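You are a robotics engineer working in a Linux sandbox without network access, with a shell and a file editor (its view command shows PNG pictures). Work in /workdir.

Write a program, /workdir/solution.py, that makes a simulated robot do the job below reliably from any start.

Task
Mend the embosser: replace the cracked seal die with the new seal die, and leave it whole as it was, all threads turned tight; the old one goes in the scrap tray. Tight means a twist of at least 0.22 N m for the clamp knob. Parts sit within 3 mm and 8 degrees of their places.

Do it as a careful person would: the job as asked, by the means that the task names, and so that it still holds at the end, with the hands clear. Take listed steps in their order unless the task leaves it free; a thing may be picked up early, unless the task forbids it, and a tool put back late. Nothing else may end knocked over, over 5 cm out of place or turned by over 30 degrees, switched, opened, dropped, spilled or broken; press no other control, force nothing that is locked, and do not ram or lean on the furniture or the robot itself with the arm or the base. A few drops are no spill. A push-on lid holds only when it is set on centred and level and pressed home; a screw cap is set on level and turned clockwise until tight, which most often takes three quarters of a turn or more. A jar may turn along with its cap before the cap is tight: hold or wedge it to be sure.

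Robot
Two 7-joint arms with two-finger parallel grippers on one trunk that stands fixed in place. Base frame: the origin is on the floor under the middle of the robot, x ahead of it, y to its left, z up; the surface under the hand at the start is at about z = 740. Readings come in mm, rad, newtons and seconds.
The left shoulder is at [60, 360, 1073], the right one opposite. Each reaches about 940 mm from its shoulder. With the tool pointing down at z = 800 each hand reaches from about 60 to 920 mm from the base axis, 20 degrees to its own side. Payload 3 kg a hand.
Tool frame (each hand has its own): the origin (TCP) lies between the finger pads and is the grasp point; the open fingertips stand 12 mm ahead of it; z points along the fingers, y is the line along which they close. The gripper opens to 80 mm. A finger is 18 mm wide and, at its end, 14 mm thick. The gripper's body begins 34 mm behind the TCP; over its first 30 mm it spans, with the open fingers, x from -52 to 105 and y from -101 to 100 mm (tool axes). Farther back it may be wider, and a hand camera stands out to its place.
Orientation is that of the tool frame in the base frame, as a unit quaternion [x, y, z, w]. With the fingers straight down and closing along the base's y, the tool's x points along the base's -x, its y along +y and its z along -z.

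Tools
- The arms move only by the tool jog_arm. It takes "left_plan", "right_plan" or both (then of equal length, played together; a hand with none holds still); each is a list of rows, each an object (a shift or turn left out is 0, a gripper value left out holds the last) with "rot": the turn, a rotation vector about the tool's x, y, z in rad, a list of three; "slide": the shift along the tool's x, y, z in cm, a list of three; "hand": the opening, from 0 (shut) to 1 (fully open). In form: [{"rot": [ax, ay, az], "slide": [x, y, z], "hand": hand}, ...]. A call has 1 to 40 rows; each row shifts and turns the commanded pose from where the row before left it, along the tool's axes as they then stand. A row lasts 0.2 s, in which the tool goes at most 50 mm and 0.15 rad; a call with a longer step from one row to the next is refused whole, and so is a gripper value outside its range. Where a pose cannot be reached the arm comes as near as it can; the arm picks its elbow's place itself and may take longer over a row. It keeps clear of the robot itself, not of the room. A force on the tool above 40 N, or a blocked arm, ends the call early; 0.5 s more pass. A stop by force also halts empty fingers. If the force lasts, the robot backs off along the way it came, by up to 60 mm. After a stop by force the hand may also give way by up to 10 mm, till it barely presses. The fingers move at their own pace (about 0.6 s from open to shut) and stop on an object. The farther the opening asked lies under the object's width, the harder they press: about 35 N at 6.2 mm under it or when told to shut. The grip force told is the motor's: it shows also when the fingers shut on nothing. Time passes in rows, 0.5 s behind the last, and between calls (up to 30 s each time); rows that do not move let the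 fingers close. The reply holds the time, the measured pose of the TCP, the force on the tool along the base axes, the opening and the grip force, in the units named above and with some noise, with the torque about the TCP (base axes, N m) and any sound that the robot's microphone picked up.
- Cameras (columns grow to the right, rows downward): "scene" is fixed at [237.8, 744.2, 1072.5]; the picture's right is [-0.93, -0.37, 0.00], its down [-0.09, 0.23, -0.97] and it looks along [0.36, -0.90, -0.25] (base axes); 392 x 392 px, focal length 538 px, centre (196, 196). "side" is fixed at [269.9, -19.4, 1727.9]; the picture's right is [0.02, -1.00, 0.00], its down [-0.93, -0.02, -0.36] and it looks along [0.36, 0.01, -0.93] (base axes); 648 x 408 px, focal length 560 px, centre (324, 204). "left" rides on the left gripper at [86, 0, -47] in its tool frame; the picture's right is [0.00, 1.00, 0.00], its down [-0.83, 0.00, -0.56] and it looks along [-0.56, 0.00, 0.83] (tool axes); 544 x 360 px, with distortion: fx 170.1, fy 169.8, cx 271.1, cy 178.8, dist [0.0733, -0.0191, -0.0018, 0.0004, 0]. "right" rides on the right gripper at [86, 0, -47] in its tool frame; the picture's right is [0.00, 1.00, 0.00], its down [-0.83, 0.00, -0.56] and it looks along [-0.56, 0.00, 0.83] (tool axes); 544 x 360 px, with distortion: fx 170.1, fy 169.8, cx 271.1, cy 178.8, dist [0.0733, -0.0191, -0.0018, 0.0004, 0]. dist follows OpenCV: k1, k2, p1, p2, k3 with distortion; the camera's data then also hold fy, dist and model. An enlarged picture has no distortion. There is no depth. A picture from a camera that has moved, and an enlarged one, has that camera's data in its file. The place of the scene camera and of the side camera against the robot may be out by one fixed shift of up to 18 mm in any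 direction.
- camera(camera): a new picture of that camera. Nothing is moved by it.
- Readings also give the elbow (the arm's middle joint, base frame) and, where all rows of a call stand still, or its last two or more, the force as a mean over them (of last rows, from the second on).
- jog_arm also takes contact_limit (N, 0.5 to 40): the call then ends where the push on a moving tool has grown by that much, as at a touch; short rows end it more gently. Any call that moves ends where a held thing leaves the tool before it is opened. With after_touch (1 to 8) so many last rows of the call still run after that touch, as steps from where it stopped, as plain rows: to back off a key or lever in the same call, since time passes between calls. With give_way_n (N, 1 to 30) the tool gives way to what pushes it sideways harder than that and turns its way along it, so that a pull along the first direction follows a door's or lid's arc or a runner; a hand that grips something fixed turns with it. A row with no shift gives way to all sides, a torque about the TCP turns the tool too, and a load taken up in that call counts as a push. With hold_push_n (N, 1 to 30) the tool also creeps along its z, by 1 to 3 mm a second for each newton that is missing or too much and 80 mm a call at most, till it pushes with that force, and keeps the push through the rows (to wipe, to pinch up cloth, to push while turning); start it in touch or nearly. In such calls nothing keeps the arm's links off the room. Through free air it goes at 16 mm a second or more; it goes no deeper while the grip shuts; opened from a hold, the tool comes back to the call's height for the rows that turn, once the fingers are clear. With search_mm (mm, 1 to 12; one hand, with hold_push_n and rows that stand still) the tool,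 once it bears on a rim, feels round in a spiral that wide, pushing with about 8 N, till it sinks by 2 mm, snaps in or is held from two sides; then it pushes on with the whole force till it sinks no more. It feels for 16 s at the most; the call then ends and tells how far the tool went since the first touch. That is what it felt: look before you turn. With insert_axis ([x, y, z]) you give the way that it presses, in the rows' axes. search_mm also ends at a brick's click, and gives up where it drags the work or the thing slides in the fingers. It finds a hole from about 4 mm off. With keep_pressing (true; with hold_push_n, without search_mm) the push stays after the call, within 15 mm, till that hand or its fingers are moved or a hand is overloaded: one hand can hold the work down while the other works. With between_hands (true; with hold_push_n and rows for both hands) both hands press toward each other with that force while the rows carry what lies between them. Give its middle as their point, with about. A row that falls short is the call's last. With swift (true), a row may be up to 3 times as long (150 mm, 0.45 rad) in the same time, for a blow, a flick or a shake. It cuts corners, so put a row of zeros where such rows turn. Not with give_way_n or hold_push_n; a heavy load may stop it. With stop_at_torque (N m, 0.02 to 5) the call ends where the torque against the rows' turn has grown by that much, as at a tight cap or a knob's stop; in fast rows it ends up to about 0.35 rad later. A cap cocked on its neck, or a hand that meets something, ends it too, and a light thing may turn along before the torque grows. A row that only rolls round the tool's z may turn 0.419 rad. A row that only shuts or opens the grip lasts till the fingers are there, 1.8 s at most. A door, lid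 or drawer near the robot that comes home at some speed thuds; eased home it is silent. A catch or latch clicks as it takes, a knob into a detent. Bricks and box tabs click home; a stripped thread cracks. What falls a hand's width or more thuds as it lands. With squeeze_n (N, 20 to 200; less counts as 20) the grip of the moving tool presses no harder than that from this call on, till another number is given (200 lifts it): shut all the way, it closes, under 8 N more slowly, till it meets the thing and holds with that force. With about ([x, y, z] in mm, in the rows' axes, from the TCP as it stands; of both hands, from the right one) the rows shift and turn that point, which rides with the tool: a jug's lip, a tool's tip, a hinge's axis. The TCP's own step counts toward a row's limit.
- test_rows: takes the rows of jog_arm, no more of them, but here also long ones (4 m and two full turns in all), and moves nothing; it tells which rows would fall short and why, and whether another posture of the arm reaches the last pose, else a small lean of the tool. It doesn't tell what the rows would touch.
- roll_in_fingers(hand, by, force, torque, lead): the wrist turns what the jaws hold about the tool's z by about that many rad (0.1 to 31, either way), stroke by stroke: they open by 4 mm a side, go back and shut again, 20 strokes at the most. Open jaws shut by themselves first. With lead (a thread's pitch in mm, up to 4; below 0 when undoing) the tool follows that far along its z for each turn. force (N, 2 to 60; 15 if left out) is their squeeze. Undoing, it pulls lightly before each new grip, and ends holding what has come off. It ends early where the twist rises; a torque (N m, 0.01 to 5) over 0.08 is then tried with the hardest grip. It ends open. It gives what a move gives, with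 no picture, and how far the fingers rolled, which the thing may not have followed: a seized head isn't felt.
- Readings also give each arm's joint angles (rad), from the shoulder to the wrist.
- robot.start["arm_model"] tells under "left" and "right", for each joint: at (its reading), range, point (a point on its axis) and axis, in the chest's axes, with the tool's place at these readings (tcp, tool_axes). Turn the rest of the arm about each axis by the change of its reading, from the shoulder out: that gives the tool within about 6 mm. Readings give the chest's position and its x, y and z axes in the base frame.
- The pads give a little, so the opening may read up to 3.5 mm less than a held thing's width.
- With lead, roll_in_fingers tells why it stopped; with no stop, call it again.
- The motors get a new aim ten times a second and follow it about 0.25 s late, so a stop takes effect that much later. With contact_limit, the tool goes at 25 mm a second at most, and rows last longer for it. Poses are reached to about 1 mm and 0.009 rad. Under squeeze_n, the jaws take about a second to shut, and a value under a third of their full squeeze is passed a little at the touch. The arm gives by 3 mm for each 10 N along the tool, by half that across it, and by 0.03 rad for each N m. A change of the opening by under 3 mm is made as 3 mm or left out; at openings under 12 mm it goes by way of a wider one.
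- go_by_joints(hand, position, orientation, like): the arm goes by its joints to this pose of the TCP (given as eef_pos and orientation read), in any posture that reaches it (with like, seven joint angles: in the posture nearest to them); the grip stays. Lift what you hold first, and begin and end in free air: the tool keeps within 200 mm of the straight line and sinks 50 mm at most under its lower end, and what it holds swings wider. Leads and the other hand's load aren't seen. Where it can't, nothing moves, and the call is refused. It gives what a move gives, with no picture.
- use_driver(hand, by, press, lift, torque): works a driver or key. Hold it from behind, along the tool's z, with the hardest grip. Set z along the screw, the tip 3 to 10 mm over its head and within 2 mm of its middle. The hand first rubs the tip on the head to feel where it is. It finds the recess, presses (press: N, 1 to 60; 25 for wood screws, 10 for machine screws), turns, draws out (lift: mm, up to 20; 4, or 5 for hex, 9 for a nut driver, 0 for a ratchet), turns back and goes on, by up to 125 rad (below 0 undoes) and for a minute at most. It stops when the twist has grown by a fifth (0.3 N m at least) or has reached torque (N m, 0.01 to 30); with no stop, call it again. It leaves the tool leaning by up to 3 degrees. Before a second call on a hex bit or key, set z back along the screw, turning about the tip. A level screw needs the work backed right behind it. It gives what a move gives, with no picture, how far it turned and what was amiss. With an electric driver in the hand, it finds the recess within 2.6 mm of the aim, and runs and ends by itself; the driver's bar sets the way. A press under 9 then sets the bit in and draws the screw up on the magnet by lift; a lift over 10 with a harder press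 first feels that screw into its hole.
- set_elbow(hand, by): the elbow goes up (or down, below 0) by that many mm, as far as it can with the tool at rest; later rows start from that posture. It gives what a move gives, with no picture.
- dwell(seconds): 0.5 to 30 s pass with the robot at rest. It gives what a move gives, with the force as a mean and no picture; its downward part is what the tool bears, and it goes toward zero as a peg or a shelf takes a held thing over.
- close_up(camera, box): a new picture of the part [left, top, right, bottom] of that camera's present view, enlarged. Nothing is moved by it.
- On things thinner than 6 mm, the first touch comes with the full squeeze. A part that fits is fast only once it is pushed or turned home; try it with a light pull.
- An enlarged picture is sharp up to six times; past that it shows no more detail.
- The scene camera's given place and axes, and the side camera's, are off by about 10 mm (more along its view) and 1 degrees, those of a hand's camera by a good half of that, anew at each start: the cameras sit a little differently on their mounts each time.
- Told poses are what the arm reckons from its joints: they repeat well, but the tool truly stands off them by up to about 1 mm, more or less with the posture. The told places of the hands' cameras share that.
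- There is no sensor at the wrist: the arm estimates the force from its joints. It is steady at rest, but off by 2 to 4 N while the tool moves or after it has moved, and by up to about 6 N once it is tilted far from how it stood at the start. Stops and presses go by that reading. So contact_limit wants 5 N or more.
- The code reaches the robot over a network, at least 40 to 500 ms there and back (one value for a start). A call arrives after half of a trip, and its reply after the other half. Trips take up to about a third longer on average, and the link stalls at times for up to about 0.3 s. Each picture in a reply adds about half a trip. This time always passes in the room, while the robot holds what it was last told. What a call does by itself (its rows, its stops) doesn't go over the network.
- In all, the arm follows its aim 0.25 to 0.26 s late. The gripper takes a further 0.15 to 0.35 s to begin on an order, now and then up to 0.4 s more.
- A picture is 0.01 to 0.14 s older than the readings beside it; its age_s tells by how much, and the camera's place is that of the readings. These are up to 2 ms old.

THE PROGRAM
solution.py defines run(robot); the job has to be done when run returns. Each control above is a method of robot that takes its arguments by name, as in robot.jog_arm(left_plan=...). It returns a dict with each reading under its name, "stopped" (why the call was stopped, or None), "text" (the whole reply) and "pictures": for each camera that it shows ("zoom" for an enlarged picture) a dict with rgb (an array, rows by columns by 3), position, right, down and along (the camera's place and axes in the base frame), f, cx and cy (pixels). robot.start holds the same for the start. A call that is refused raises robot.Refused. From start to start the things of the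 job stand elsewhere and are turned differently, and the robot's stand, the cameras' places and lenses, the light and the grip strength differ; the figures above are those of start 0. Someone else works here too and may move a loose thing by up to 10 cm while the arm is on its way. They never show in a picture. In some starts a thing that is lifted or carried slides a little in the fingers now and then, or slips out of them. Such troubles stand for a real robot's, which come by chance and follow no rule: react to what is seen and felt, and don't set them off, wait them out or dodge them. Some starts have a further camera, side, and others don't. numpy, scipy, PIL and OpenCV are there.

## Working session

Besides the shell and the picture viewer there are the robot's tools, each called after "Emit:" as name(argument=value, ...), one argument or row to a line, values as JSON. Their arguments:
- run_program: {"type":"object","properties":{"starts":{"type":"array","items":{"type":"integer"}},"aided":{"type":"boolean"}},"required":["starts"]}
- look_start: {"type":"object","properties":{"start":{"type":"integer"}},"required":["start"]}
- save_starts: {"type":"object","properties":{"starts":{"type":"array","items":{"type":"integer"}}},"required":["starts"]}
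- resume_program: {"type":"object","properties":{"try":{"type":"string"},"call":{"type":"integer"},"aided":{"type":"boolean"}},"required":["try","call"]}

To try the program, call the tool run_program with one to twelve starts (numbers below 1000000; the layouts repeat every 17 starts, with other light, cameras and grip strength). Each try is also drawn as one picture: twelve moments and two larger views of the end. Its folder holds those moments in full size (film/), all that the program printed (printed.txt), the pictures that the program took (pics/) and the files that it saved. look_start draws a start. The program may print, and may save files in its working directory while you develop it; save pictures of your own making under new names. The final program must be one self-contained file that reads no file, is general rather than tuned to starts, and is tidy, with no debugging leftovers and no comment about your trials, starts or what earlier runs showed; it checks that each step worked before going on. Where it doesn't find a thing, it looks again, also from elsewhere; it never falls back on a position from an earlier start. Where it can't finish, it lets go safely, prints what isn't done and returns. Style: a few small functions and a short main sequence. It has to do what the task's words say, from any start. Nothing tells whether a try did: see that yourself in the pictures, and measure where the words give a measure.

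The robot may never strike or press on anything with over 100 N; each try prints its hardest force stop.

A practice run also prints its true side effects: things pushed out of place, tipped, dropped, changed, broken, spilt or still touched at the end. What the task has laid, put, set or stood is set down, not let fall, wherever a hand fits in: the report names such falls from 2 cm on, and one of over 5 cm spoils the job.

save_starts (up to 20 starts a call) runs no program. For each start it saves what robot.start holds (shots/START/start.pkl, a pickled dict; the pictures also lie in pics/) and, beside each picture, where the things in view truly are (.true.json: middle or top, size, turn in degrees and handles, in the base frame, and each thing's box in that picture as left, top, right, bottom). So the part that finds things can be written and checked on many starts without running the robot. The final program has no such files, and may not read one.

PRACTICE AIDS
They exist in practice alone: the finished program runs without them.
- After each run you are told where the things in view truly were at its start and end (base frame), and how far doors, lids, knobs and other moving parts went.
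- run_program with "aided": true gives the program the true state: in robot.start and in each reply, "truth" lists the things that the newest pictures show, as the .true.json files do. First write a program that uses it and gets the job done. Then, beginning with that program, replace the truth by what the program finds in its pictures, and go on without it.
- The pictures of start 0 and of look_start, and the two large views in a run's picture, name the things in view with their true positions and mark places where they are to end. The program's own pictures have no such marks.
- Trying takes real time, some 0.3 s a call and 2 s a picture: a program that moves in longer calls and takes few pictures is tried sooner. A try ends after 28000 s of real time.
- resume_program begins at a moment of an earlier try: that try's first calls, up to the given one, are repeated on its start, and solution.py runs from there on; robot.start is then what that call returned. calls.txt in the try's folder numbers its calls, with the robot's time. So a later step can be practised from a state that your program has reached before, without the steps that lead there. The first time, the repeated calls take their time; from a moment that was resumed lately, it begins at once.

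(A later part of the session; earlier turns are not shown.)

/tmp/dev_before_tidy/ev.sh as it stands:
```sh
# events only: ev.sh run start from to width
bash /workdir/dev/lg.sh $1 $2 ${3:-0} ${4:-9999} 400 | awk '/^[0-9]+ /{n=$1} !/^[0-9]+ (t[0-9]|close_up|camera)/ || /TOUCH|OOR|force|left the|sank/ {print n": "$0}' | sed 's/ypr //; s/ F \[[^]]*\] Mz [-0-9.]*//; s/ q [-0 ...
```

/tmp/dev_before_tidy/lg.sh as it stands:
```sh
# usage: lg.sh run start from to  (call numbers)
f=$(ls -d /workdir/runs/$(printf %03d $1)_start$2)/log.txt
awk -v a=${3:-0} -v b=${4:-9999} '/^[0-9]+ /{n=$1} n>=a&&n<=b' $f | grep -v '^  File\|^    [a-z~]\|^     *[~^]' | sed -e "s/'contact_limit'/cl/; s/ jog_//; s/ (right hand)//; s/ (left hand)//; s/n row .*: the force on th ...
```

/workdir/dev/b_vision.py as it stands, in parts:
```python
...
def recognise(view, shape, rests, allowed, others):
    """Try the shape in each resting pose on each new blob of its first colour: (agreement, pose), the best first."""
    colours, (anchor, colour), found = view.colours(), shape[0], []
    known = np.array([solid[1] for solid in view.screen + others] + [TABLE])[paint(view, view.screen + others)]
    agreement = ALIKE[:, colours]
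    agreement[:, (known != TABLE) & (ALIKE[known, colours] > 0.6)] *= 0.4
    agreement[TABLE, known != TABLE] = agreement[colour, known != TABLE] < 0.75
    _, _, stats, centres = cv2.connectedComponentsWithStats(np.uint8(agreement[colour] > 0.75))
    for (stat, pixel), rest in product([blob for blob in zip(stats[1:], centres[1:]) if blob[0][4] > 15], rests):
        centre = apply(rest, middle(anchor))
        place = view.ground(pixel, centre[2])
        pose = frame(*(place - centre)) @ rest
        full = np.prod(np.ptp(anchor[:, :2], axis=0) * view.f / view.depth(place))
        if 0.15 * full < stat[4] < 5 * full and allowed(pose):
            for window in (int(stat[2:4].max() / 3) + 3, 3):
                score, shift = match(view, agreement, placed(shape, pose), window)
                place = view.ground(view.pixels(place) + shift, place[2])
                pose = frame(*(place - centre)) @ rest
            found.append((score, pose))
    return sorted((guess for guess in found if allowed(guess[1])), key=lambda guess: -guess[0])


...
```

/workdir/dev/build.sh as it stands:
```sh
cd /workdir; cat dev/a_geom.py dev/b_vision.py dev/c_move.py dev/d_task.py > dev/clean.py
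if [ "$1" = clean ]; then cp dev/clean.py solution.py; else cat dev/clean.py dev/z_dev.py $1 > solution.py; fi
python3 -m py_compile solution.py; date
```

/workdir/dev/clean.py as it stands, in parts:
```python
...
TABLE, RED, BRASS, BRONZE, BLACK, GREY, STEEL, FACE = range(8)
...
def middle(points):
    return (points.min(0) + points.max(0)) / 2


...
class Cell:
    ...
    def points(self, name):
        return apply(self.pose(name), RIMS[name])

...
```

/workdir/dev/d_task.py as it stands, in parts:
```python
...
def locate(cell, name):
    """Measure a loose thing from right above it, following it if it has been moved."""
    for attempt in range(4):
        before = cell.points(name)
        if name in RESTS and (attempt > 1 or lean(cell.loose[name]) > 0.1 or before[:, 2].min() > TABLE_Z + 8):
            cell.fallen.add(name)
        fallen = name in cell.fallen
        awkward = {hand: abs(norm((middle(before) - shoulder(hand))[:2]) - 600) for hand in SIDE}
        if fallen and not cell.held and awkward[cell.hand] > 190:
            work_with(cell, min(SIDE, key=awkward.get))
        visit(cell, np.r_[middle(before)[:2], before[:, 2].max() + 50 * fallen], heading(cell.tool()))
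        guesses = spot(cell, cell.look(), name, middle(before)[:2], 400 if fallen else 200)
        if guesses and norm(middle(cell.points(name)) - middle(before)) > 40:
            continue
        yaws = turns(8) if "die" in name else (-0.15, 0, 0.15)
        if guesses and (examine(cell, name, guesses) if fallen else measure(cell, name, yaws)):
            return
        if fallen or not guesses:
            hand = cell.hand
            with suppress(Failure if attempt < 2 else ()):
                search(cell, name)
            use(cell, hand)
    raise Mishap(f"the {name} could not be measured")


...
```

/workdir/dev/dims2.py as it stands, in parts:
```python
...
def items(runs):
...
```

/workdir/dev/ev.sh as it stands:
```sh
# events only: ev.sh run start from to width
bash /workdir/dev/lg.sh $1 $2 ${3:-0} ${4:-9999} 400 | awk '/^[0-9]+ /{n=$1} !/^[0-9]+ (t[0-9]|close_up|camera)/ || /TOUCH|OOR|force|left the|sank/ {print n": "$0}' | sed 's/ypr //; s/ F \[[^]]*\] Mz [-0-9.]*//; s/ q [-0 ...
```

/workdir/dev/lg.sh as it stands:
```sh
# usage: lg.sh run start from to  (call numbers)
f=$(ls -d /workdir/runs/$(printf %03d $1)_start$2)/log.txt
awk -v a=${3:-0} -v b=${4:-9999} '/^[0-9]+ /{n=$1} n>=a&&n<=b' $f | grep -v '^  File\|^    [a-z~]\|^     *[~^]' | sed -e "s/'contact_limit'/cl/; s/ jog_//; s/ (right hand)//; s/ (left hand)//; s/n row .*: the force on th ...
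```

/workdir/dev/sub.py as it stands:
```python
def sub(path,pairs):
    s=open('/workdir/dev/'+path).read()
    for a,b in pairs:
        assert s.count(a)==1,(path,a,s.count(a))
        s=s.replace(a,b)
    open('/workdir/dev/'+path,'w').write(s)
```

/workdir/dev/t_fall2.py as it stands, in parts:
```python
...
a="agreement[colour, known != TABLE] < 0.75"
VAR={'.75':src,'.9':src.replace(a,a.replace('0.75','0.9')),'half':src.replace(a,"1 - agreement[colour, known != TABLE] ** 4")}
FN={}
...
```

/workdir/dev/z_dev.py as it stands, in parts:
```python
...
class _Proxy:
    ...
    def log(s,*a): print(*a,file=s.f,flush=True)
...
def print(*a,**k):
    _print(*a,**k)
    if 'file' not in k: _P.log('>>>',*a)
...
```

```bash
cd /workdir && bash dev/lg.sh 35 65 0 26 200 | grep -v "^[0-9]* t\|close_up"; cd dev; python3 - <<'EOF'
from sub import sub
sub('b_vision.py',[("agreement[colour, known != TABLE] < 0.75","1 - agreement[colour, known != TABLE] ** 4")])
sub('d_task.py',[("        if guesses and norm(middle(cell.points(name)) - middle(before)) > 40:","        if guesses and attempt % 2 == 0 and norm(middle(cell.points(name)) - middle(before)) > 40:")])
EOF
bash build.sh; time python3 t_plan.py 0 3 12
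```

```text
1 camera left < survey run
 spot base 7 [0.91] base at [628.8 -14.6 740. ] ypr [0. 0. 0.] ERR [ -1.2 -14.6 0. ] 0.0 0.9s
 spot tray 7 [0.98] tray at [624.2 272.7 740. ] ypr [0. 0. 0.] ERR [-0.8 -7.3 0. ] 0.0 0.1s
 spot new die 7 [0.97] new die at [ 516.4 -150.8 740. ] ypr [180. 0. 0.] ERR [ -3. -18.4 0. ] -14.0 0.1s
2 camera right < survey run
 route knob table -> table right grip w35 grasp yaw -0 lean 0 goal [440. -10. 740.] yaw -0 lean 0 0.3s
5 camera right < calibrate g
 spot base 7 [0.74] base at [631.6 -2.1 740. ] ypr [180. 0. 0.] ERR [ 1.6 -2.1 0. ] -180.0 0.8s
>>> Trying again: the embosser's outline does not fit the pictures
 route knob table -> table right grip w35 grasp yaw 180 lean 0 goal [440. -10. 740.] yaw 180 lean 0 0.2s
15 camera right < calibrate g
 spot base 7 [0.46 0.8] base at [635. -3. 740.] ypr [0. 0. 0.] ERR [ 5. -3. 0.] 0.0 0.8s
 spot new die 7 [0.81 0.96] new die at [ 519.8 -131.7 740. ] ypr [-150. 0. 0.] ERR [0.4 0.7 0. ] 16.0 0.1s
 spot tray 0 [0] 0.0s
 calibrate right [] base at [6.298e+02 3.000e-01 7.400e+02] ypr [ 0.1 -0. 0. ] ERR [-0.2 0.3 0. ] 0.1 [-2.3 -0.2 -8. ] [-0.06 -0.05 0.42] 1.7s
 route knob table -> table right grip w35 grasp yaw -0 lean 0 goal [440. -10. 740.] yaw 0 lean 0 0.2s
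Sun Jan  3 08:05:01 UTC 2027
0 [630. -50.] k>ta R(500,80)[2/0] h>ta R(591,-340)[2/0] o>tr L(625,230)[2/2] n>em L(590,-50)[0/2] h>em R(630,-50)[0/2] k>em R(670,-50)[0/0] 1s
3 [680.   0.] k>ta R(560,-130)[2/0] h>ta R(501,199)[2/0] o>tr L(675,280)[2/2] n>em R(640,0)[0/1] h>em R(680,0)[0/2] k>em R(720,0)[0/0] 1s
12 [ 580. -150.] k>ta R(680,-10)[2/0] h>ta R(531,-340)[2/0] o>tr R(575,130)[2/2] n>em R(540,-150)[0/2] h>em R(580,-150)[0/2] k>em R(620,-150)[0/0] 1s
real	0m8.736s
user	0m8.783s
sys	0m0.077s
```

Emit:
run_program(
  starts=[63,45,40,41,42,43,49,50,51,54,55,56],
  aided=true,
)

```text
start 63: the program ran to its end; ended at 586 s after 129 calls; force stops 0; side effects: none; picture: runs/038_start63/film.png
truly, at the start (base frame, mm): seal die middle [440.0, -73.0, 748.0], turned -60.0 degrees; embosser head middle [580.0, -150.0, 806.0], turned -90.0 degrees; clamp knob middle [620.0, -150.0, 842.0], turned -90.0 degrees; cracked seal die middle [542.0, -150.0, 768.0], turned -90.0 degrees; scrap tray top [575.0, 130.0, 744.0], turned -90.0 degrees; embosser plunger middle [540.0, -150.0, 815.0], slid to -0.0 (shut 0.0, open 4.0); scrap tray middle [575.0, 130.0, 754.0], turned -90.0 degrees
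truly, at the end (base frame, mm): seal die middle [542.0, -150.0, 768.0], turned -90.0 degrees; embosser head middle [580.0, -150.0, 806.0], turned -90.0 degrees; clamp knob middle [620.0, -150.0, 842.0], turned -169.0 degrees; cracked seal die middle [577.0, 128.0, 752.0], turned -121.0 degrees; scrap tray top [575.0, 130.0, 744.0], turned -90.0 degrees; embosser plunger middle [540.0, -150.0, 815.0], slid to -0.0 (shut 0.0, open 4.0); scrap tray middle [575.0, 130.0, 754.0], turned -90.0 degrees
truly, parts that move: embosser plunger slides from 0 (shut) to 4 (open) mm: -0 at the start, -0 to -0 on the way, -0 at the end
The embosser is mended.

start 45: the program ran to its end; ended at 811 s after 217 calls; force stops 0; side effects: none; picture: runs/038_start45/film.png
truly, at the start (base frame, mm): seal die middle [751.0, 44.0, 748.0], turned -135.0 degrees; embosser head middle [730.0, -100.0, 806.0], turned -90.0 degrees; clamp knob middle [770.0, -100.0, 842.0], turned -90.0 degrees; cracked seal die middle [692.0, -100.0, 768.0], turned -90.0 degrees; scrap tray top [725.0, 180.0, 744.0], turned -90.0 degrees; embosser plunger middle [690.0, -100.0, 815.0], slid to -0.0 (shut 0.0, open 4.0); scrap tray middle [725.0, 180.0, 754.0], turned -90.0 degrees
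truly, at the end (base frame, mm): seal die middle [693.0, -100.0, 768.0], turned -88.0 degrees; embosser head middle [730.0, -100.0, 806.0], turned -90.0 degrees; clamp knob middle [770.0, -100.0, 842.0], turned -126.0 degrees; cracked seal die middle [728.0, 181.0, 752.0], turned -61.0 degrees; scrap tray top [725.0, 180.0, 744.0], turned -90.0 degrees; scrap tray middle [725.0, 180.0, 754.0], turned -90.0 degrees
truly, parts that move: embosser plunger slides from 0 (shut) to 4 (open) mm: -0 at the start, -0 to -0 on the way, -0 at the end
Trying again: the head slipped out of the fingers
Trying again: the new die has been moved
Trying again: the head slipped out of the fingers
Trying again: the head slipped out of the fingers
The embosser is mended.

start 40: the program ran to its end; ended at 717 s after 214 calls; force stops 0; side effects: none; picture: runs/038_start40/film.png
truly, at the start (base frame, mm): seal die middle [713.0, -168.0, 748.0], turned -12.0 degrees; embosser head middle [730.0, -50.0, 806.0], turned -90.0 degrees; clamp knob middle [770.0, -50.0, 842.0], turned -90.0 degrees; cracked seal die middle [692.0, -50.0, 768.0], turned -90.0 degrees; scrap tray top [725.0, 230.0, 744.0], turned -90.0 degrees; embosser plunger middle [690.0, -50.0, 815.0], slid to -0.0 (shut 0.0, open 4.0); scrap tray middle [725.0, 230.0, 754.0], turned -90.0 degrees
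truly, at the end (base frame, mm): seal die middle [693.0, -50.0, 768.0], turned -90.0 degrees; embosser head middle [730.0, -50.0, 806.0], turned -90.0 degrees; clamp knob middle [770.0, -50.0, 842.0], turned -123.0 degrees; cracked seal die middle [726.0, 229.0, 752.0], turned -119.0 degrees; scrap tray top [725.0, 230.0, 744.0], turned -90.0 degrees; scrap tray middle [725.0, 230.0, 754.0], turned -90.0 degrees
truly, parts that move: embosser plunger slides from 0 (shut) to 4 (open) mm: -0 at the start, -0 to -0 on the way, -0 at the end
Trying again: the head slipped out of the fingers
Trying again: the knob did not go into its place
The embosser is mended.

start 41: the program ran to its end; ended at 584 s after 146 calls; force stops 0; side effects: none; picture: runs/038_start41/film.png
truly, at the start (base frame, mm): seal die middle [766.0, -253.0, 748.0], turned 53.0 degrees; embosser head middle [730.0, -50.0, 806.0], turned -90.0 degrees; clamp knob middle [770.0, -50.0, 842.0], turned -90.0 degrees; cracked seal die middle [692.0, -50.0, 768.0], turned -90.0 degrees; scrap tray top [725.0, 230.0, 744.0], turned -90.0 degrees; embosser plunger middle [690.0, -50.0, 815.0], slid to -0.0 (shut 0.0, open 4.0); scrap tray middle [725.0, 230.0, 754.0], turned -90.0 degrees
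truly, at the end (base frame, mm): seal die middle [693.0, -50.0, 768.0], turned -89.0 degrees; embosser head middle [730.0, -50.0, 806.0], turned -90.0 degrees; clamp knob middle [770.0, -50.0, 842.0], turned 54.0 degrees; cracked seal die middle [727.0, 229.0, 752.0], turned -119.0 degrees; scrap tray top [725.0, 230.0, 744.0], turned -90.0 degrees; scrap tray middle [725.0, 230.0, 754.0], turned -90.0 degrees
truly, parts that move: embosser plunger slides from 0 (shut) to 4 (open) mm: -0 at the start, -0 to -0 on the way, -0 at the end
The embosser is mended.

start 42: the program ran to its end; ended at 631 s after 157 calls; force stops 0; side effects: none; picture: runs/038_start42/film.png
truly, at the start (base frame, mm): seal die middle [588.0, -165.0, 748.0], turned -10.0 degrees; embosser head middle [580.0, -50.0, 806.0], turned -90.0 degrees; clamp knob middle [620.0, -50.0, 842.0], turned -90.0 degrees; cracked seal die middle [542.0, -50.0, 768.0], turned -90.0 degrees; scrap tray top [575.0, 230.0, 744.0], turned -90.0 degrees; scrap tray middle [575.0, 230.0, 754.0], turned -90.0 degrees; embosser plunger middle [540.0, -50.0, 815.0], slid to -0.0 (shut 0.0, open 4.0)
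truly, at the end (base frame, mm): seal die middle [542.0, -50.0, 768.0], turned -90.0 degrees; embosser head middle [580.0, -50.0, 806.0], turned -90.0 degrees; clamp knob middle [620.0, -50.0, 842.0], turned 57.0 degrees; cracked seal die middle [580.0, 229.0, 752.0], turned -120.0 degrees; scrap tray top [575.0, 230.0, 744.0], turned -90.0 degrees; scrap tray middle [575.0, 230.0, 754.0], turned -90.0 degrees
truly, parts that move: embosser plunger slides from 0 (shut) to 4 (open) mm: -0 at the start, -0 to -0 on the way, -0 at the end
Trying again: the embosser's outline does not fit the pictures
The embosser is mended.

start 43: the program ran to its end; ended at 678 s after 179 calls; force stops 0; side effects: none; picture: runs/038_start43/film.png
truly, at the start (base frame, mm): seal die middle [704.0, -256.0, 748.0], turned 119.0 degrees; embosser head middle [730.0, -100.0, 806.0], turned -90.0 degrees; clamp knob middle [770.0, -100.0, 842.0], turned -90.0 degrees; cracked seal die middle [692.0, -100.0, 768.0], turned -90.0 degrees; scrap tray top [725.0, 180.0, 744.0], turned -90.0 degrees; embosser plunger middle [690.0, -100.0, 815.0], slid to -0.0 (shut 0.0, open 4.0); scrap tray middle [725.0, 180.0, 754.0], turned -90.0 degrees
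truly, at the end (base frame, mm): seal die middle [693.0, -100.0, 768.0], turned -91.0 degrees; embosser head middle [730.0, -100.0, 806.0], turned -90.0 degrees; clamp knob middle [770.0, -100.0, 842.0], turned 11.0 degrees; cracked seal die middle [727.0, 178.0, 752.0], turned -90.0 degrees; scrap tray top [725.0, 180.0, 744.0], turned -90.0 degrees; scrap tray middle [725.0, 180.0, 754.0], turned -90.0 degrees
truly, parts that move: embosser plunger slides from 0 (shut) to 4 (open) mm: -0 at the start, -0 to -0 on the way, -0 at the end
Trying again: the old die slipped out of the fingers
The embosser is mended.

start 49: the program ran to its end; ended at 657 s after 191 calls; force stops 0; side effects: none; picture: runs/038_start49/film.png
truly, at the start (base frame, mm): seal die middle [729.0, -302.0, 748.0], turned -66.0 degrees; embosser head middle [630.0, -50.0, 806.0], turned -90.0 degrees; clamp knob middle [670.0, -50.0, 842.0], turned -90.0 degrees; cracked seal die middle [592.0, -50.0, 768.0], turned -90.0 degrees; scrap tray top [625.0, 230.0, 744.0], turned -90.0 degrees; scrap tray middle [625.0, 230.0, 754.0], turned -90.0 degrees; embosser plunger middle [590.0, -50.0, 815.0], slid to -0.0 (shut 0.0, open 4.0)
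truly, at the end (base frame, mm): seal die middle [593.0, -50.0, 768.0], turned -88.0 degrees; embosser head middle [630.0, -50.0, 806.0], turned -90.0 degrees; clamp knob middle [670.0, -50.0, 842.0], turned -169.0 degrees; cracked seal die middle [626.0, 228.0, 752.0], turned -121.0 degrees; scrap tray top [625.0, 230.0, 744.0], turned -90.0 degrees; scrap tray middle [625.0, 230.0, 754.0], turned -90.0 degrees
truly, parts that move: embosser plunger slides from 0 (shut) to 4 (open) mm: -0 at the start, -0 to -0 on the way, -0 at the end
Trying again: the new die slipped out of the fingers
Trying again: the head slipped out of the fingers
The embosser is mended.

start 50: the program ran to its end; ended at 611 s after 164 calls; force stops 0; side effects: none; picture: runs/038_start50/film.png
truly, at the start (base frame, mm): seal die middle [546.0, -77.0, 748.0], turned 130.0 degrees; embosser head middle [630.0, 50.0, 806.0], turned -90.0 degrees; clamp knob middle [670.0, 50.0, 842.0], turned -90.0 degrees; cracked seal die middle [592.0, 50.0, 768.0], turned -90.0 degrees; scrap tray top [625.0, 330.0, 744.0], turned -90.0 degrees; embosser plunger middle [590.0, 50.0, 815.0], slid to -0.0 (shut 0.0, open 4.0); scrap tray middle [625.0, 330.0, 754.0], turned -90.0 degrees; leaflet middle [869.0, 50.0, 873.0], turned -76.0 degrees
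truly, at the end (base frame, mm): seal die middle [593.0, 50.0, 768.0], turned -91.0 degrees; embosser head middle [630.0, 50.0, 806.0], turned -90.0 degrees; clamp knob middle [670.0, 50.0, 842.0], turned 103.0 degrees; cracked seal die middle [628.0, 328.0, 752.0], turned -120.0 degrees; scrap tray top [625.0, 330.0, 744.0], turned -90.0 degrees; scrap tray middle [625.0, 330.0, 754.0], turned -90.0 degrees
truly, parts that move: embosser plunger slides from 0 (shut) to 4 (open) mm: -0 at the start, -0 to -0 on the way, -0 at the end
Trying again: the new die slipped out of the fingers
The embosser is mended.

start 51: the program ran to its end; ended at 648 s after 152 calls; force stops 0; side effects: none; picture: runs/038_start51/film.png
truly, at the start (base frame, mm): seal die middle [587.0, -179.0, 748.0], turned 122.0 degrees; embosser head middle [630.0, -50.0, 806.0], turned -90.0 degrees; clamp knob middle [670.0, -50.0, 842.0], turned -90.0 degrees; cracked seal die middle [592.0, -50.0, 768.0], turned -90.0 degrees; scrap tray top [625.0, 230.0, 744.0], turned -90.0 degrees; embosser plunger middle [590.0, -50.0, 815.0], slid to -0.0 (shut 0.0, open 4.0); scrap tray middle [625.0, 230.0, 754.0], turned -90.0 degrees; leaflet middle [938.0, -167.0, 873.0], turned -89.0 degrees
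truly, at the end (base frame, mm): seal die middle [593.0, -50.0, 768.0], turned -90.0 degrees; embosser head middle [630.0, -50.0, 806.0], turned -90.0 degrees; clamp knob middle [670.0, -50.0, 842.0], turned 122.0 degrees; cracked seal die middle [628.0, 228.0, 752.0], turned -120.0 degrees; scrap tray top [625.0, 230.0, 744.0], turned -90.0 degrees; scrap tray middle [625.0, 230.0, 754.0], turned -90.0 degrees
truly, parts that move: embosser plunger slides from 0 (shut) to 4 (open) mm: -0 at the start, -0 to -0 on the way, -0 at the end
The embosser is mended.

start 54: the program ran to its end; ended at 589 s after 157 calls; force stops 0; side effects: none; picture: runs/038_start54/film.png
truly, at the start (base frame, mm): seal die middle [613.0, 100.0, 748.0], turned -98.0 degrees; embosser head middle [680.0, 0.0, 806.0], turned -90.0 degrees; clamp knob middle [720.0, 0.0, 842.0], turned -90.0 degrees; cracked seal die middle [642.0, 0.0, 768.0], turned -90.0 degrees; scrap tray top [675.0, 280.0, 744.0], turned -90.0 degrees; scrap tray middle [675.0, 280.0, 754.0], turned -90.0 degrees; embosser plunger middle [640.0, 0.0, 815.0], slid to -0.0 (shut 0.0, open 4.0); leaflet middle [907.0, -1.0, 873.0], turned -97.0 degrees
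truly, at the end (base frame, mm): seal die middle [643.0, 0.0, 768.0], turned -90.0 degrees; embosser head middle [680.0, 0.0, 806.0], turned -91.0 degrees; clamp knob middle [720.0, 0.0, 842.0], turned 102.0 degrees; cracked seal die middle [678.0, 279.0, 752.0], turned -119.0 degrees; scrap tray top [675.0, 280.0, 744.0], turned -90.0 degrees; scrap tray middle [675.0, 280.0, 754.0], turned -90.0 degrees
truly, parts that move: embosser plunger slides from 0 (shut) to 4 (open) mm: -0 at the start, -0 to -0 on the way, -0 at the end
Trying again: the head has been moved
The embosser is mended.

start 55: the program ran to its end; ended at 590 s after 141 calls; force stops 0; side effects: none; picture: runs/038_start55/film.png
truly, at the start (base frame, mm): seal die middle [690.0, -242.0, 748.0], turned 44.0 degrees; embosser head middle [630.0, -150.0, 806.0], turned -90.0 degrees; clamp knob middle [670.0, -150.0, 842.0], turned -90.0 degrees; cracked seal die middle [592.0, -150.0, 768.0], turned -90.0 degrees; scrap tray top [625.0, 130.0, 744.0], turned -90.0 degrees; scrap tray middle [625.0, 130.0, 754.0], turned -90.0 degrees; embosser plunger middle [590.0, -150.0, 815.0], slid to -0.0 (shut 0.0, open 4.0)
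truly, at the end (base frame, mm): seal die middle [593.0, -150.0, 768.0], turned -90.0 degrees; embosser head middle [630.0, -150.0, 806.0], turned -90.0 degrees; clamp knob middle [670.0, -150.0, 842.0], turned 11.0 degrees; cracked seal die middle [623.0, 133.0, 752.0], turned 60.0 degrees; scrap tray top [625.0, 130.0, 744.0], turned -90.0 degrees; embosser plunger middle [590.0, -150.0, 815.0], slid to -0.0 (shut 0.0, open 4.0); scrap tray middle [625.0, 130.0, 754.0], turned -90.0 degrees
truly, parts that move: embosser plunger slides from 0 (shut) to 4 (open) mm: -0 at the start, -0 to -0 on the way, -0 at the end
The embosser is mended.

start 56: the program ran to its end; ended at 689 s after 187 calls; force stops 0; side effects: none; picture: runs/038_start56/film.png
truly, at the start (base frame, mm): seal die middle [669.0, 90.0, 748.0], turned -71.0 degrees; embosser head middle [680.0, -50.0, 806.0], turned -90.0 degrees; clamp knob middle [720.0, -50.0, 842.0], turned -90.0 degrees; cracked seal die middle [642.0, -50.0, 768.0], turned -90.0 degrees; scrap tray top [675.0, 230.0, 744.0], turned -90.0 degrees; embosser plunger middle [640.0, -50.0, 815.0], slid to -0.0 (shut 0.0, open 4.0); scrap tray middle [675.0, 230.0, 754.0], turned -90.0 degrees
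truly, at the end (base frame, mm): seal die middle [643.0, -50.0, 768.0], turned -91.0 degrees; embosser head middle [680.0, -50.0, 806.0], turned -90.0 degrees; clamp knob middle [720.0, -50.0, 842.0], turned -169.0 degrees; cracked seal die middle [676.0, 229.0, 752.0], turned -124.0 degrees; scrap tray top [675.0, 230.0, 744.0], turned -90.0 degrees; scrap tray middle [675.0, 230.0, 754.0], turned -90.0 degrees
truly, parts that move: embosser plunger slides from 0 (shut) to 4 (open) mm: -0 at the start, -0 to -0 on the way, -0 at the end
Trying again: the old die slipped out of the fingers
Trying again: the knob slipped out of the fingers
The embosser is mended.
```

```bash
cd /workdir && bash dev/ev.sh 38 42 0 90 170 | head -40; echo; grep -n "Trying again" runs/038_start40/log.txt; bash dev/lg.sh 38 40 172 215 250
```

```text
1:  spot base 7 [0.87] base at [580.9 -57.7 740. ] [0. 0. 0.] ERR [ 0.9 -7.7 0. ] 0.0 1.0s
1:  spot tray 7 [0.95] tray at [574. 221.8 740. ] [0. 0. 0.] ERR [-1. -8.2 0. ] 0.0 0.2s
1:  spot new die 7 [0.88] new die at [ 587.9 -173.8 740. ] [-90. 0. 0.] ERR [ 0.4 -6.4 -0. ] -170.0 0.1s
2:  route knob table -> table right grip w35 grasp yaw 135 lean 0 goal [650. 80. 740.] yaw -0 lean 0 0.4s
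5:  spot base 7 [0.71] base at [587.8 -45.8 740. ] [180. 0. 0.] ERR [7.8 4.2 0. ] -180.0 1.0s
12: >>> Trying again: the embosser's outline does not fit the pictures
13:  route knob table -> table right grip w35 grasp yaw 180 lean 0 goal [470. 80. 740.] yaw 180 lean 0 0.2s
15:  spot base 7 [0.44 0.73] base at [589.1 -45.1 740. ] [0. 0. 0.] ERR [9.1 4.9 0. ] 0.0 1.1s
22:  spot new die 7 [0.81 0.96] new die at [ 587.2 -167.2 740. ] [90. 0. 0.] ERR [-0.4 0.3 0. ] 10.0 0.1s
22:  spot tray 0 [0] 0.0s
22:  calibrate right [] base at [579.8 -49.4 740. ] [-0.4 0. 0. ] ERR [-0.2 0.6 0. ] -0.4 [-6.2 -5.1 10.3] [-0.18 -0.57 -0.03] 2.4s
22:  route knob table -> table right grip w35 grasp yaw 135 lean 0 goal [500. 80. 740.] yaw -0 lean 0 0.2s
27: 27 roll t63 r {'by': 2 'lead': 1.25 'force': 15} [619.9 -49.6 849.4] yaw 147 op 53.9 0.1 it turns too hard or the strokes slip at about 0.79 N m ['fingers rolled: 0.1
28: 28 roll t136 r {'by': -31 'lead': -1.25 'force': 30} [619.8 -49.5 853.2] yaw -112 op 53.6 0.0 ['fingers rolled: -14.329' 'strokes: 7']
29: 29 roll t198 r {'by': -31 'lead': -1.25 'force': 30} [619.7 -49.6 856.1] yaw -112 op 53.6 0.0 ['fingers rolled: -12.566' 'strokes: 5']
30: 30 roll t257 r {'by': -31 'lead': -1.25 'force': 30} [620.0 -49.4 864.2] yaw -112 op 34.8 29.5 it has come off its thread and is still held ['fingers rolled: -12.566'
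32:  route knob table -> table right grip w35 grasp yaw 135 lean 0 goal [500. 80. 740.] yaw -0 lean 0 0.1s
35:  load [0.96 0.96 1.0 0.96 0.99] EXPECT knob at [499.8 80.4 760. ] [-0.5 0. 0. ] ERR [-0.2 0.4 3. ] -0.0 
35:  FIT knob at [499.4 79.9 757.5] [-1.6 0. 0.1] ERR [-0.6 -0.1 0.5] -1.1
40:  measure True [0.98] knob at [500.5 80.4 740. ] [0.4 0. 0. ] ERR [-0.5 0.4 0. ] -0.1 0.1s
40:  route head table -> table right grip w28 grasp yaw 180 lean 0 goal [ 561. -310. 740.] yaw -0 lean 0 0.1s
40:  route head table -> table right grip w28 grasp yaw 180 lean 0 goal [ 561. -310. 740.] yaw -0 lean 0 0.1s
48:  route head table -> table right grip w28 grasp yaw -180 lean 0 goal [ 561. -310. 740.] yaw -0 lean 0 0.1s
52:  load [0.82 0.85 0.82 0.79 0.52] EXPECT head at [ 561.5 -310.3 759.9] [-0.4 -0.1 0.1] ERR [ 0.5 0.7 -0.1] -0.4 
52:  FIT head at [ 561.4 -310.3 759.9] [-0.9 -0.7 0.1] ERR [ 0.4 0.7 -0.1] -0.9
54: 54 t291 r 3 {cl: 6} [568.2 -309.4 783.5] yaw -180 op 28.1 30.6 TOUCH 
57:  measure True [0.87] head at [ 561.9 -309.3 740. ] [-0.4 -0. 0. ] ERR [-0.1 0.7 0. ] -0.4 0.1s
57:  route old die tray -> tray left grip w41 grasp yaw -0 lean 0 goal [574. 222. 744.] yaw -30 lean 0 0.5s
68:  spot new die 0 [0.85 0] 0.0s
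68:  spot tray 7 [0.8] tray at [575.5 236.9 740. ] [0. 0. 0.] ERR [0.5 6.9 0. ] 0.0 0.2s
68:  calibrate left [] base at [579.2 -50.2 740. ] [-0.2 0. 0. ] ERR [-0.8 -0.2 0. ] -0.2 [ 3.4 -0.2 -0.3] [0.1 0.33 0.3 ] 1.3s
70:  spot tray 7 [0.94] tray at [576.8 229.3 740. ] [0. 0. 0.] ERR [ 1.8 -0.7 0. ] 0.0 0.3s
71:  measure True [0.83 0.83 0.83] tray at [575.4 229.4 740. ] [-0.2 0. -0. ] ERR [ 0.4 -0.6 0. ] -0.2 0.1s
71:  route old die tray -> tray left grip w41 grasp yaw -0 lean 0 goal [575. 229. 744.] yaw -30 lean 0 0.2s
77:  route old die tray -> tray left grip w41 grasp yaw 0 lean 0 goal [575. 229. 744.] yaw -30 lean 0 0.1s
81:  measure True [0.86] tray at [574.7 229.8 740. ] [-0.4 0. -0. ] ERR [-0.3 -0.2 0. ] -0.4 0.1s
82:  load [1.0 1.0 1.0 1.0 1.0 1.0 1.0 1.0 'of 15'] EXPECT old die at [575.1 230.4 787.8] [-30.1 0.1 0.2] ERR [-0.7 0.1 -0.2] -0.1 
82:  FIT old die at [574.7 230.7 788.7] [-30.1 0. 0.3] ERR [-1.2 0.4 0.7] -0.1
87:  measure True [0.95] old die at [576.7 229.7 744. ] [-29.9 0. -0. ] ERR [-1.1 -0.5 0. ] 0.1 0.1s
88:  measure True [0.94] tray at [574.5 229.9 740. ] [-0.4 -0. -0. ] ERR [-0.5 -0.1 0. ] -0.4 0.1s

161:>>> Trying again: the head slipped out of the fingers
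268:>>> Trying again: the knob did not go into its place
172 t474 r 1 [533.5 21.7 864.2] yaw -180 F [-1.7 -0.8 1.8] Mz -0.1 op 39.1 0.1 q 0.2 0.5 0.4 -2.2 
173 camera right < locate pick
 spot knob 5 [0.93] knob at [562. 21.5 740. ] ypr [0. 0. 0.] ERR [2. 1.5 0. ] -0.5 0.0s
174 close_up right < measure g
 measure True [0.96 0.96 0.96] knob at [561.2 21.7 740. ] ypr [-0.1 -0. 0. ] ERR [1.2 1.7 0. ] -0.6 0.1s
 route knob embosser -> embosser right grip w35 grasp yaw -0 lean 0 goal [770. -49. 837.] yaw 0 lean 0 0.1s
175 t475 r 1 [534.1 20.8 864.3] yaw -180 F [-1.5 -0.4 1.4] Mz -0.12 op 45.9 0.1 q 0.2 0.5 0.4 -2.2 
176 t480 r 23 [561.5 22.1 809.4] yaw -0 F [-0.9 0.0 1.3] Mz -0.1 op 45.9 0.1 q 0.8 0.6 -0.2 0.5 
177 t481 r 1 [560.8 21.3 794.3] yaw 0 F [-1.3 -0.2 1.6] Mz -0.12 op 45.9 0.0 q 0.8 0.7 -0.2 0.5 
178 close_up right < measure g
 measure True [1.0] knob at [559.5 20.9 740. ] ypr [ 0.3 -0. 0. ] ERR [-0.5 0.9 0. ] -0.2 0.1s
179 t482 r 1 [560.0 21.7 780.4] yaw 1 F [-0.5 0.1 1.7] Mz -0.02 op 45.9 0.1 q 0.8 0.7 -0.2 0.5 
180 t485 r 8 {cl: 7} [558.0 21.5 759.2] yaw 1 F [-0.8 0.9 2.8] Mz -0.12 op 45.9 0.1 q 0.8 0.7 -0.2 0.5 
181 t487 r 1 [558.2 21.3 758.9] yaw 0 F [-2.1 0.8 2.2] Mz -0.09 op 34.7 31.0 q 0.8 0.7 -0.1 0.5 
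182 t488 r 4 [558.0 21.3 778.7] yaw 0 F [-0.3 0.4 1.7] Mz -0.07 op 34.7 31.7 q 0.8 0.7 -0.2 0.5 
 route knob embosser -> embosser right grip w35 grasp yaw -0 lean 0 goal [770. -49. 837.] yaw -22 lean 0 0.0s
183 t490 r 5 [558.0 21.3 899.9] yaw 0 F [-0.1 2.2 2.2] Mz 0.05 op 34.7 31.0 q 0.8 0.5 -0.2 0.6 
184 t492 r 9 [769.7 -47.8 901.0] yaw -22 F [-1.6 2.3 1.2] Mz -0.16 op 34.7 31.2 q 0.6 1.0 -0.2 0.7 
185 t493 r 1 [767.5 -48.7 882.5] yaw -22 F [-3.4 2.0 0.7] Mz -0.07 op 34.7 30.6 q 0.6 1.0 -0.2 0.7 
186 close_up right < inspect_load inspect_load
 load [0.77 0.73 0.73 0.67 0.23] EXPECT knob at [768.7 -49.5 863.6] ypr [-22.3 -0.2 0.1] ERR [-1.3 0.5 -0.4] 0.2 
 FIT knob at [766. -47.6 867.5] ypr [-19.5 -1. 0. ] ERR [-4. 2.4 3.5] 3.0
187 t494 r 3 [771.7 -48.8 865.0] yaw -25 F [-2.4 0.7 3.2] Mz -0.16 op 34.7 30.7 q 0.5 1.0 -0.2 0.7 
188 t496 r 6 {cl: 5} [771.8 -49.1 862.6] yaw -25 F [-2.4 -0.1 3.5] Mz -0.14 op 34.7 30.9 q 0.5 1.0 -0.2 0.7 TOUCH 
189 t501 r 5 {'hold_push_n': 5 'search_mm': 3} [767.9 -48.3 856.2] yaw -25 F [-1.1 1.6 2.1] Mz 0.06 op 34.7 30.8 q 0.6 1.0 -0.2 0.7 d in row 5: it sank and bears again or is held from two sides ['the right tool went since the first touch: [-4.3 0.9 -
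190 t502 r 3 {cl: 5} [767.9 -48.3 856.2] yaw -25 F [-1.1 1.5 2.5] Mz 0.05 op 34.7 30.8 q 0.6 1.0 -0.2 0.7 TOUCH 
191 t505 r 5 {'hold_push_n': 5 'search_mm': 3} [767.9 -48.3 856.2] yaw -25 F [-1.4 1.6 2.8] Mz 0.05 op 34.7 31.2 q 0.6 1.0 -0.2 0.7 d in row 5: it sank and bears again or is held from two sides ['the right tool went since the first touch: [0.0 0.0 0.
192 t506 r 3 {cl: 5} [767.9 -48.3 856.2] yaw -25 F [-1.2 1.7 2.6] Mz 0.05 op 34.7 31.0 q 0.6 1.0 -0.2 0.7 TOUCH 
193 t523 r 5 {'hold_push_n': 5 'search_mm': 3} [767.8 -48.4 856.0] yaw -25 F [6.0 6.8 8.7] Mz -0.12 op 34.7 31.0 q 0.5 1.0 -0.2 0.8 ['the right tool went since the first touch: [-0.1 0.0 -0.2]']
194 t524 r 3 {cl: 5} [767.8 -48.4 856.0] yaw -25 F [-0.7 2.9 2.8] Mz -0.13 op 34.7 31.3 q 0.5 1.0 -0.2 0.8 TOUCH 
195 t527 r 5 {'hold_push_n': 5 'search_mm': 3} [767.8 -48.4 856.0] yaw -25 F [-0.9 2.7 2.7] Mz -0.1 op 34.7 31.2 q 0.5 1.0 -0.2 0.8 d in row 5: it sank and bears again or is held from two sides ['the right tool went since the first touch: [0.0 0.0 0.
>>> Trying again: the knob did not go into its place
 route knob embosser -> embosser right grip w35 grasp yaw -3 lean 1 goal [770. -49. 837.] yaw -180 lean 0 0.0s
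196 t528 r 1 [768.8 -47.3 886.8] yaw -25 F [-1.0 2.3 3.5] Mz -0.12 op 34.7 30.5 q 0.5 1.0 -0.2 0.8 
197 set_ t529 r {'by': 300} [768.1 -48.5 879.7] yaw -25 F [-0.6 2.7 1.8] Mz -0.23 op 34.7 31.7 q 0.5 1.0 -0.2 0.8 ['right OOR: row 1']
198 t530 r 1 [768.1 -48.5 879.5] yaw -25 F [-0.6 2.5 1.9] Mz -0.22 op 34.7 31.5 q 0.5 1.0 -0.2 0.8 
199 t536 r 26 [767.6 -48.0 879.9] yaw 177 F [-0.7 1.4 2.5] Mz -0.05 op 34.7 30.7 q 0.2 1.0 0.4 -2.5 
200 t536 r 1 [768.0 -48.8 879.6] yaw 178 F [-0.5 2.0 2.0] Mz -0.04 op 34.7 31.5 q 0.2 1.0 0.4 -2.5 
201 close_up right < inspect_load inspect_load
 load [0.99 0.99 0.99 1.0 1.0] EXPECT knob at [770.1 -49.3 864.6] ypr [-1.794e+02 1.000e-01 -0.000e+00] ERR [ 6.1 -0.3 4.6] 3.1 
 FIT knob at [766.1 -49.2 859.9] ypr [178.5 0. 0.2] ERR [ 2.1 -0.2 -0.1] 1.0
202 t537 r 2 [771.8 -48.5 869.9] yaw 180 F [-0.1 0.7 1.8] Mz 0.06 op 34.7 31.2 q 0.2 1.0 0.4 -2.6 
203 t539 r 6 {cl: 5} [772.0 -48.6 863.5] yaw 180 F [0.5 0.8 1.9] Mz 0.09 op 34.7 30.8 q 0.2 1.0 0.4 -2.6 TOUCH 
204 t542 r 5 {'hold_push_n': 5 'search_mm': 3} [773.4 -49.7 857.3] yaw 179 F [0.9 1.3 2.3] Mz 0.05 op 34.7 31.2 q 0.2 1.0 0.4 -2.6 d in row 5: it sank and bears again or is held from two sides ['the right tool went since the first touch: [2.1 -1.2 -6
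205 t544 r 2 {cl: 5} [773.4 -49.7 857.3] yaw 179 F [0.7 1.1 1.6] Mz 0.03 op 34.7 31.3 q 0.2 1.0 0.4 -2.6 TOUCH 
206 t545 r 1 [773.4 -49.7 857.2] yaw 179 F [0.5 1.5 1.2] Mz 0.04 op 45.6 0.1 q 0.2 1.0 0.4 -2.6 
207 t546 r 1 [771.6 -50.6 856.1] yaw 180 F [0.3 2.6 1.6] Mz 0.03 op 45.6 0.1 q 0.2 1.0 0.4 -2.6 
208 roll t613 r {'by': 31 'lead': 1.25 'force': 15 'torque': 0.35} [770.5 -49.6 852.2] yaw -91 F [-0.5 1.1 2.9] Mz -0.06 op 54.1 0.0 q 0.6 1.0 -0.2 1.9 ['fingers rolled: 20.42' 'strokes: 7']
209 roll t678 r {'by': 31 'lead': 1.25 'force': 15 'torque': 0.35} [769.5 -49.7 848.5] yaw -82 F [-2.0 0.9 1.7] Mz 0.03 op 53.0 0.1 q 0.5 1.0 -0.2 1.8 ['fingers rolled: 15.533' 'strokes: 6']
210 roll t710 r {'by': 31 'lead': 1.25 'force': 15 'torque': 0.35} [770.2 -50.1 848.0] yaw 79 F [0.5 1.1 1.0] Mz -0.02 op 54.1 0.1 q 0.3 1.0 0.2 -0.9 the twist at the wrist rose to the torque asked for ['fingers rolled: 1.518' 'strokes: 3']
211 t712 r 5 [770.0 -50.5 908.5] yaw 79 F [-0.8 2.4 2.2] Mz -0.04 op 54.1 0.0 q 0.3 0.9 0.3 -0.9 
212 close_up right < seated g
 seated True [0.77 0.79 0.76 0.79 0.79 0.8] knob at [769.8 -51.1 831. ] ypr [35. -0.1 0.3] ERR [-0.2 -1.1 1. ] 0.5 off [2.35 0.21]
>>> The embosser is mended.
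213 t713 r 4 [770.0 -50.8 969.4] yaw 79 F [-1.0 0.3 0.4] Mz -0.04 op 54.1 0.1 q 0.3 0.9 0.3 -0.9 
214 t717 r 13 [558.7 -497.6 977.9] yaw -0 F [-0.4 -0.2 1.6] Mz -0.05 op 54.1 0.0 q -0.2 0.0 -0.1 -0.3 
```

```bash
cd /workdir && cat dev/t_load2.py; python3 dev/ld.py 38_40 186 201
```

```text
import sys; sys.path.insert(0,'/workdir/dev')
from t_spot import *
L=pickle.load(open('/tmp/load.pkl','rb')); E={}
for s,name,pose,T in L:
    v=view_of(s); out=[]
    for zs in ((0,-3.5,3.5),(0,-3.5,3.5,-7,-10.5)):
        guesses=[raised(pose,z)@frame(yaw=yaw) for z,yaw in product(zs,(0,-0.15,0.15) if 'die' in name else (0,))]
        seen,found=best_fit([v],SHAPES[name],guesses,[2,2,2,0.015,0.015,0.1])
        if seen<=0.5: found=pose
        out.append((round(seen,2),np.round((found-T)[:3,3],1)))
    e0=np.round((pose-T)[:3,3],1)
    E.setdefault(name,[]).append([norm(e0),norm(out[0][1]),norm(out[1][1])])
    if norm(e0)>2.5 or max(norm(o[1]) for o in out)>2.3: print(s['run'],s['n'],name,e0,'tilt',s['truth'][TN[name]].get('tilt'),'dyaw %.0f'%np.degrees(wrap(heading(pose)-heading(T))),out)
for k,v in E.items(): print(k,len(v),np.round(np.mean(v,0),2),np.round(np.max(v,0),1))
```

View /tmp/m.png

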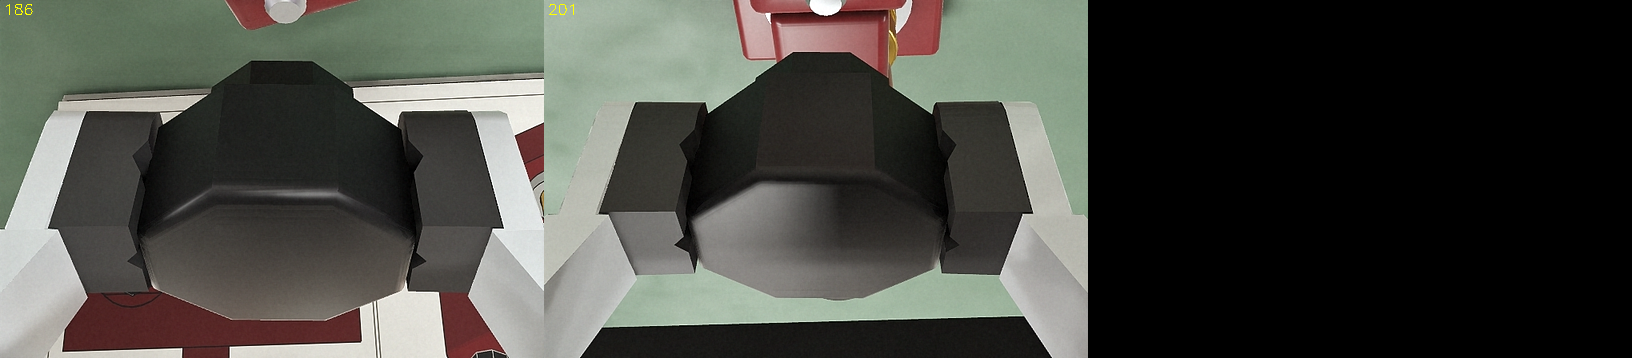

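```bash
cd /workdir && cat > /tmp/c.py <<'EOF'
import re,glob,numpy as np
rows={}
for f in sorted(glob.glob('/workdir/runs/0[23]*/log.txt')):
    if int(f.split('/')[3][:3])<24: continue
    t=open(f).read()
    for m in re.finditer(r'load \[([^\]]*)\] EXPECT (.*?) at .*?ERR \[([^\]]*)\].*?\n\s+FIT .*?ERR \[([^\]]*)\]',t):
        sc=max(float(x) for x in m[1].split(',') if 'of' not in x)
        e0,e1=(np.array(m[i].split(),float) for i in (3,4))
        rows.setdefault(m[2],[]).append((sc,e0,e1,f.split('/')[3]))
for k,v in rows.items():
    print(k,len(v),np.percentile([r[0] for r in v],[0,5,10,25,50]))
    for r in sorted(v,key=lambda r:r[0]):
        if (r[0]<0.88 and k!='head') or np.linalg.norm(r[2])>2.8: print('   ',*r)
EOF
python3 /tmp/c.py
```

```text
knob 113 [0.55  0.776 0.802 0.88  0.99 ]
    0.55 [ 1.7  0.1 10.4] [-2.2  2.2  3.3] 032_start36
    0.71 [ 0.1 -1.3  0.5] [-0.1 -0.   0.7] 031_start7
    0.72 [ 1.5 -0.4  0. ] [ 0.8 -0.1 -0.3] 031_start13
    0.74 [-0.3  0.1  0.1] [ 0.4  0.3 -0.5] 027_start12
    0.75 [ 0.1 -0.2  1.1] [ 0.5 -0.2 -0.3] 035_start62
    0.77 [-1.3  0.5 -0.4] [-4.   2.4  3.5] 038_start40
    0.78 [-0.7 -0.3  0.4] [0.  0.2 0.4] 025_start3
    0.79 [-0.7  1.7  0.5] [ 0.3  0.7 -0.3] 027_start10
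    0.79 [1.5 1.  3.2] [ 1.   1.  -0.2] 035_start53
    0.8 [-0.2  0.1  0.4] [-4.4  0.1  3.6] 027_start1
    0.8 [-0.5 -0.5 -0.6] [ 0.6 -0.2 -1.2] 035_start61
    0.8 [-0.2  1.5  0.3] [-0.1  0.9  0.2] 038_start42
    0.81 [ 0.1  0.6 -1.1] [-1.9  0.6  1.2] 026_start1
    0.82 [ 0.2  1.4 -0.2] [ 0.8  0.2 -0.3] 025_start5
    0.82 [ 0.1 -0.7 -0.6] [-0.5 -0.5 -0.5] 031_start7
    0.82 [0.8 3.5 8. ] [0.6 1.9 1.4] 032_start36
    0.82 [ 1.5 -0.3 -1.2] [ 0.7  0.1 -0.5] 035_start46
    0.83 [-0.2  0.3 -0.2] [ 0.4 -0.4 -0.5] 032_start36
    0.83 [-0.1  0.3  0.7] [ 0.8  0.1 -0.3] 035_start53
    0.84 [ 0.9 -0.9  0. ] [-0.1 -0.4 -0.7] 032_start29
    0.84 [-0.4  1.5  0.2] [-0.4  0.3  0.1] 032_start30
    0.85 [-0.4  0.1 -0.2] [ 0.  -0.4 -0.2] 026_start1
    0.85 [-0.9  0.5  0.7] [ 0.1 -0.2 -0.4] 027_start6
    0.86 [-0.3  1.2 -0.3] [-0.7  0.2 -0.8] 027_start12
    0.86 [-0.5  1.4  0.4] [0.2 0.4 0. ] 032_start39
    0.87 [ 0.3  0.6 -0.8] [ 0.6  0.7 -1.3] 026_start9
    0.87 [-0.9  0.8 -0.3] [-0.3  0.9 -0.4] 027_start1
head 114 [0.61   0.6565 0.69   0.72   0.78  ]
new die 61 [0.7  0.97 0.98 0.99 1.  ]
    0.7 [ 1.1  0.3 -0.2] [0.  0.1 0.7] 025_start3
old die 49 [0.89 0.95 0.96 0.99 1.  ]
```

```bash
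cd /workdir && cat >> /tmp/c.py <<'EOF'
print()
for k,v in rows.items():
    for r in v:
        if np.linalg.norm((r[1]-r[2])[:2])>2.2: print(k,*r,round(np.linalg.norm((r[1]-r[2])[:2]),1))
EOF
python3 /tmp/c.py | sed -n '/^$/,$p'
```

```text
knob 0.8 [-0.2  0.1  0.4] [-4.4  0.1  3.6] 027_start1 4.2
knob 0.55 [ 1.7  0.1 10.4] [-2.2  2.2  3.3] 032_start36 4.4
knob 0.77 [-1.3  0.5 -0.4] [-4.   2.4  3.5] 038_start40 3.3
knob 1.0 [ 6.1 -0.3  4.6] [ 2.1 -0.2 -0.1] 038_start40 4.0
```

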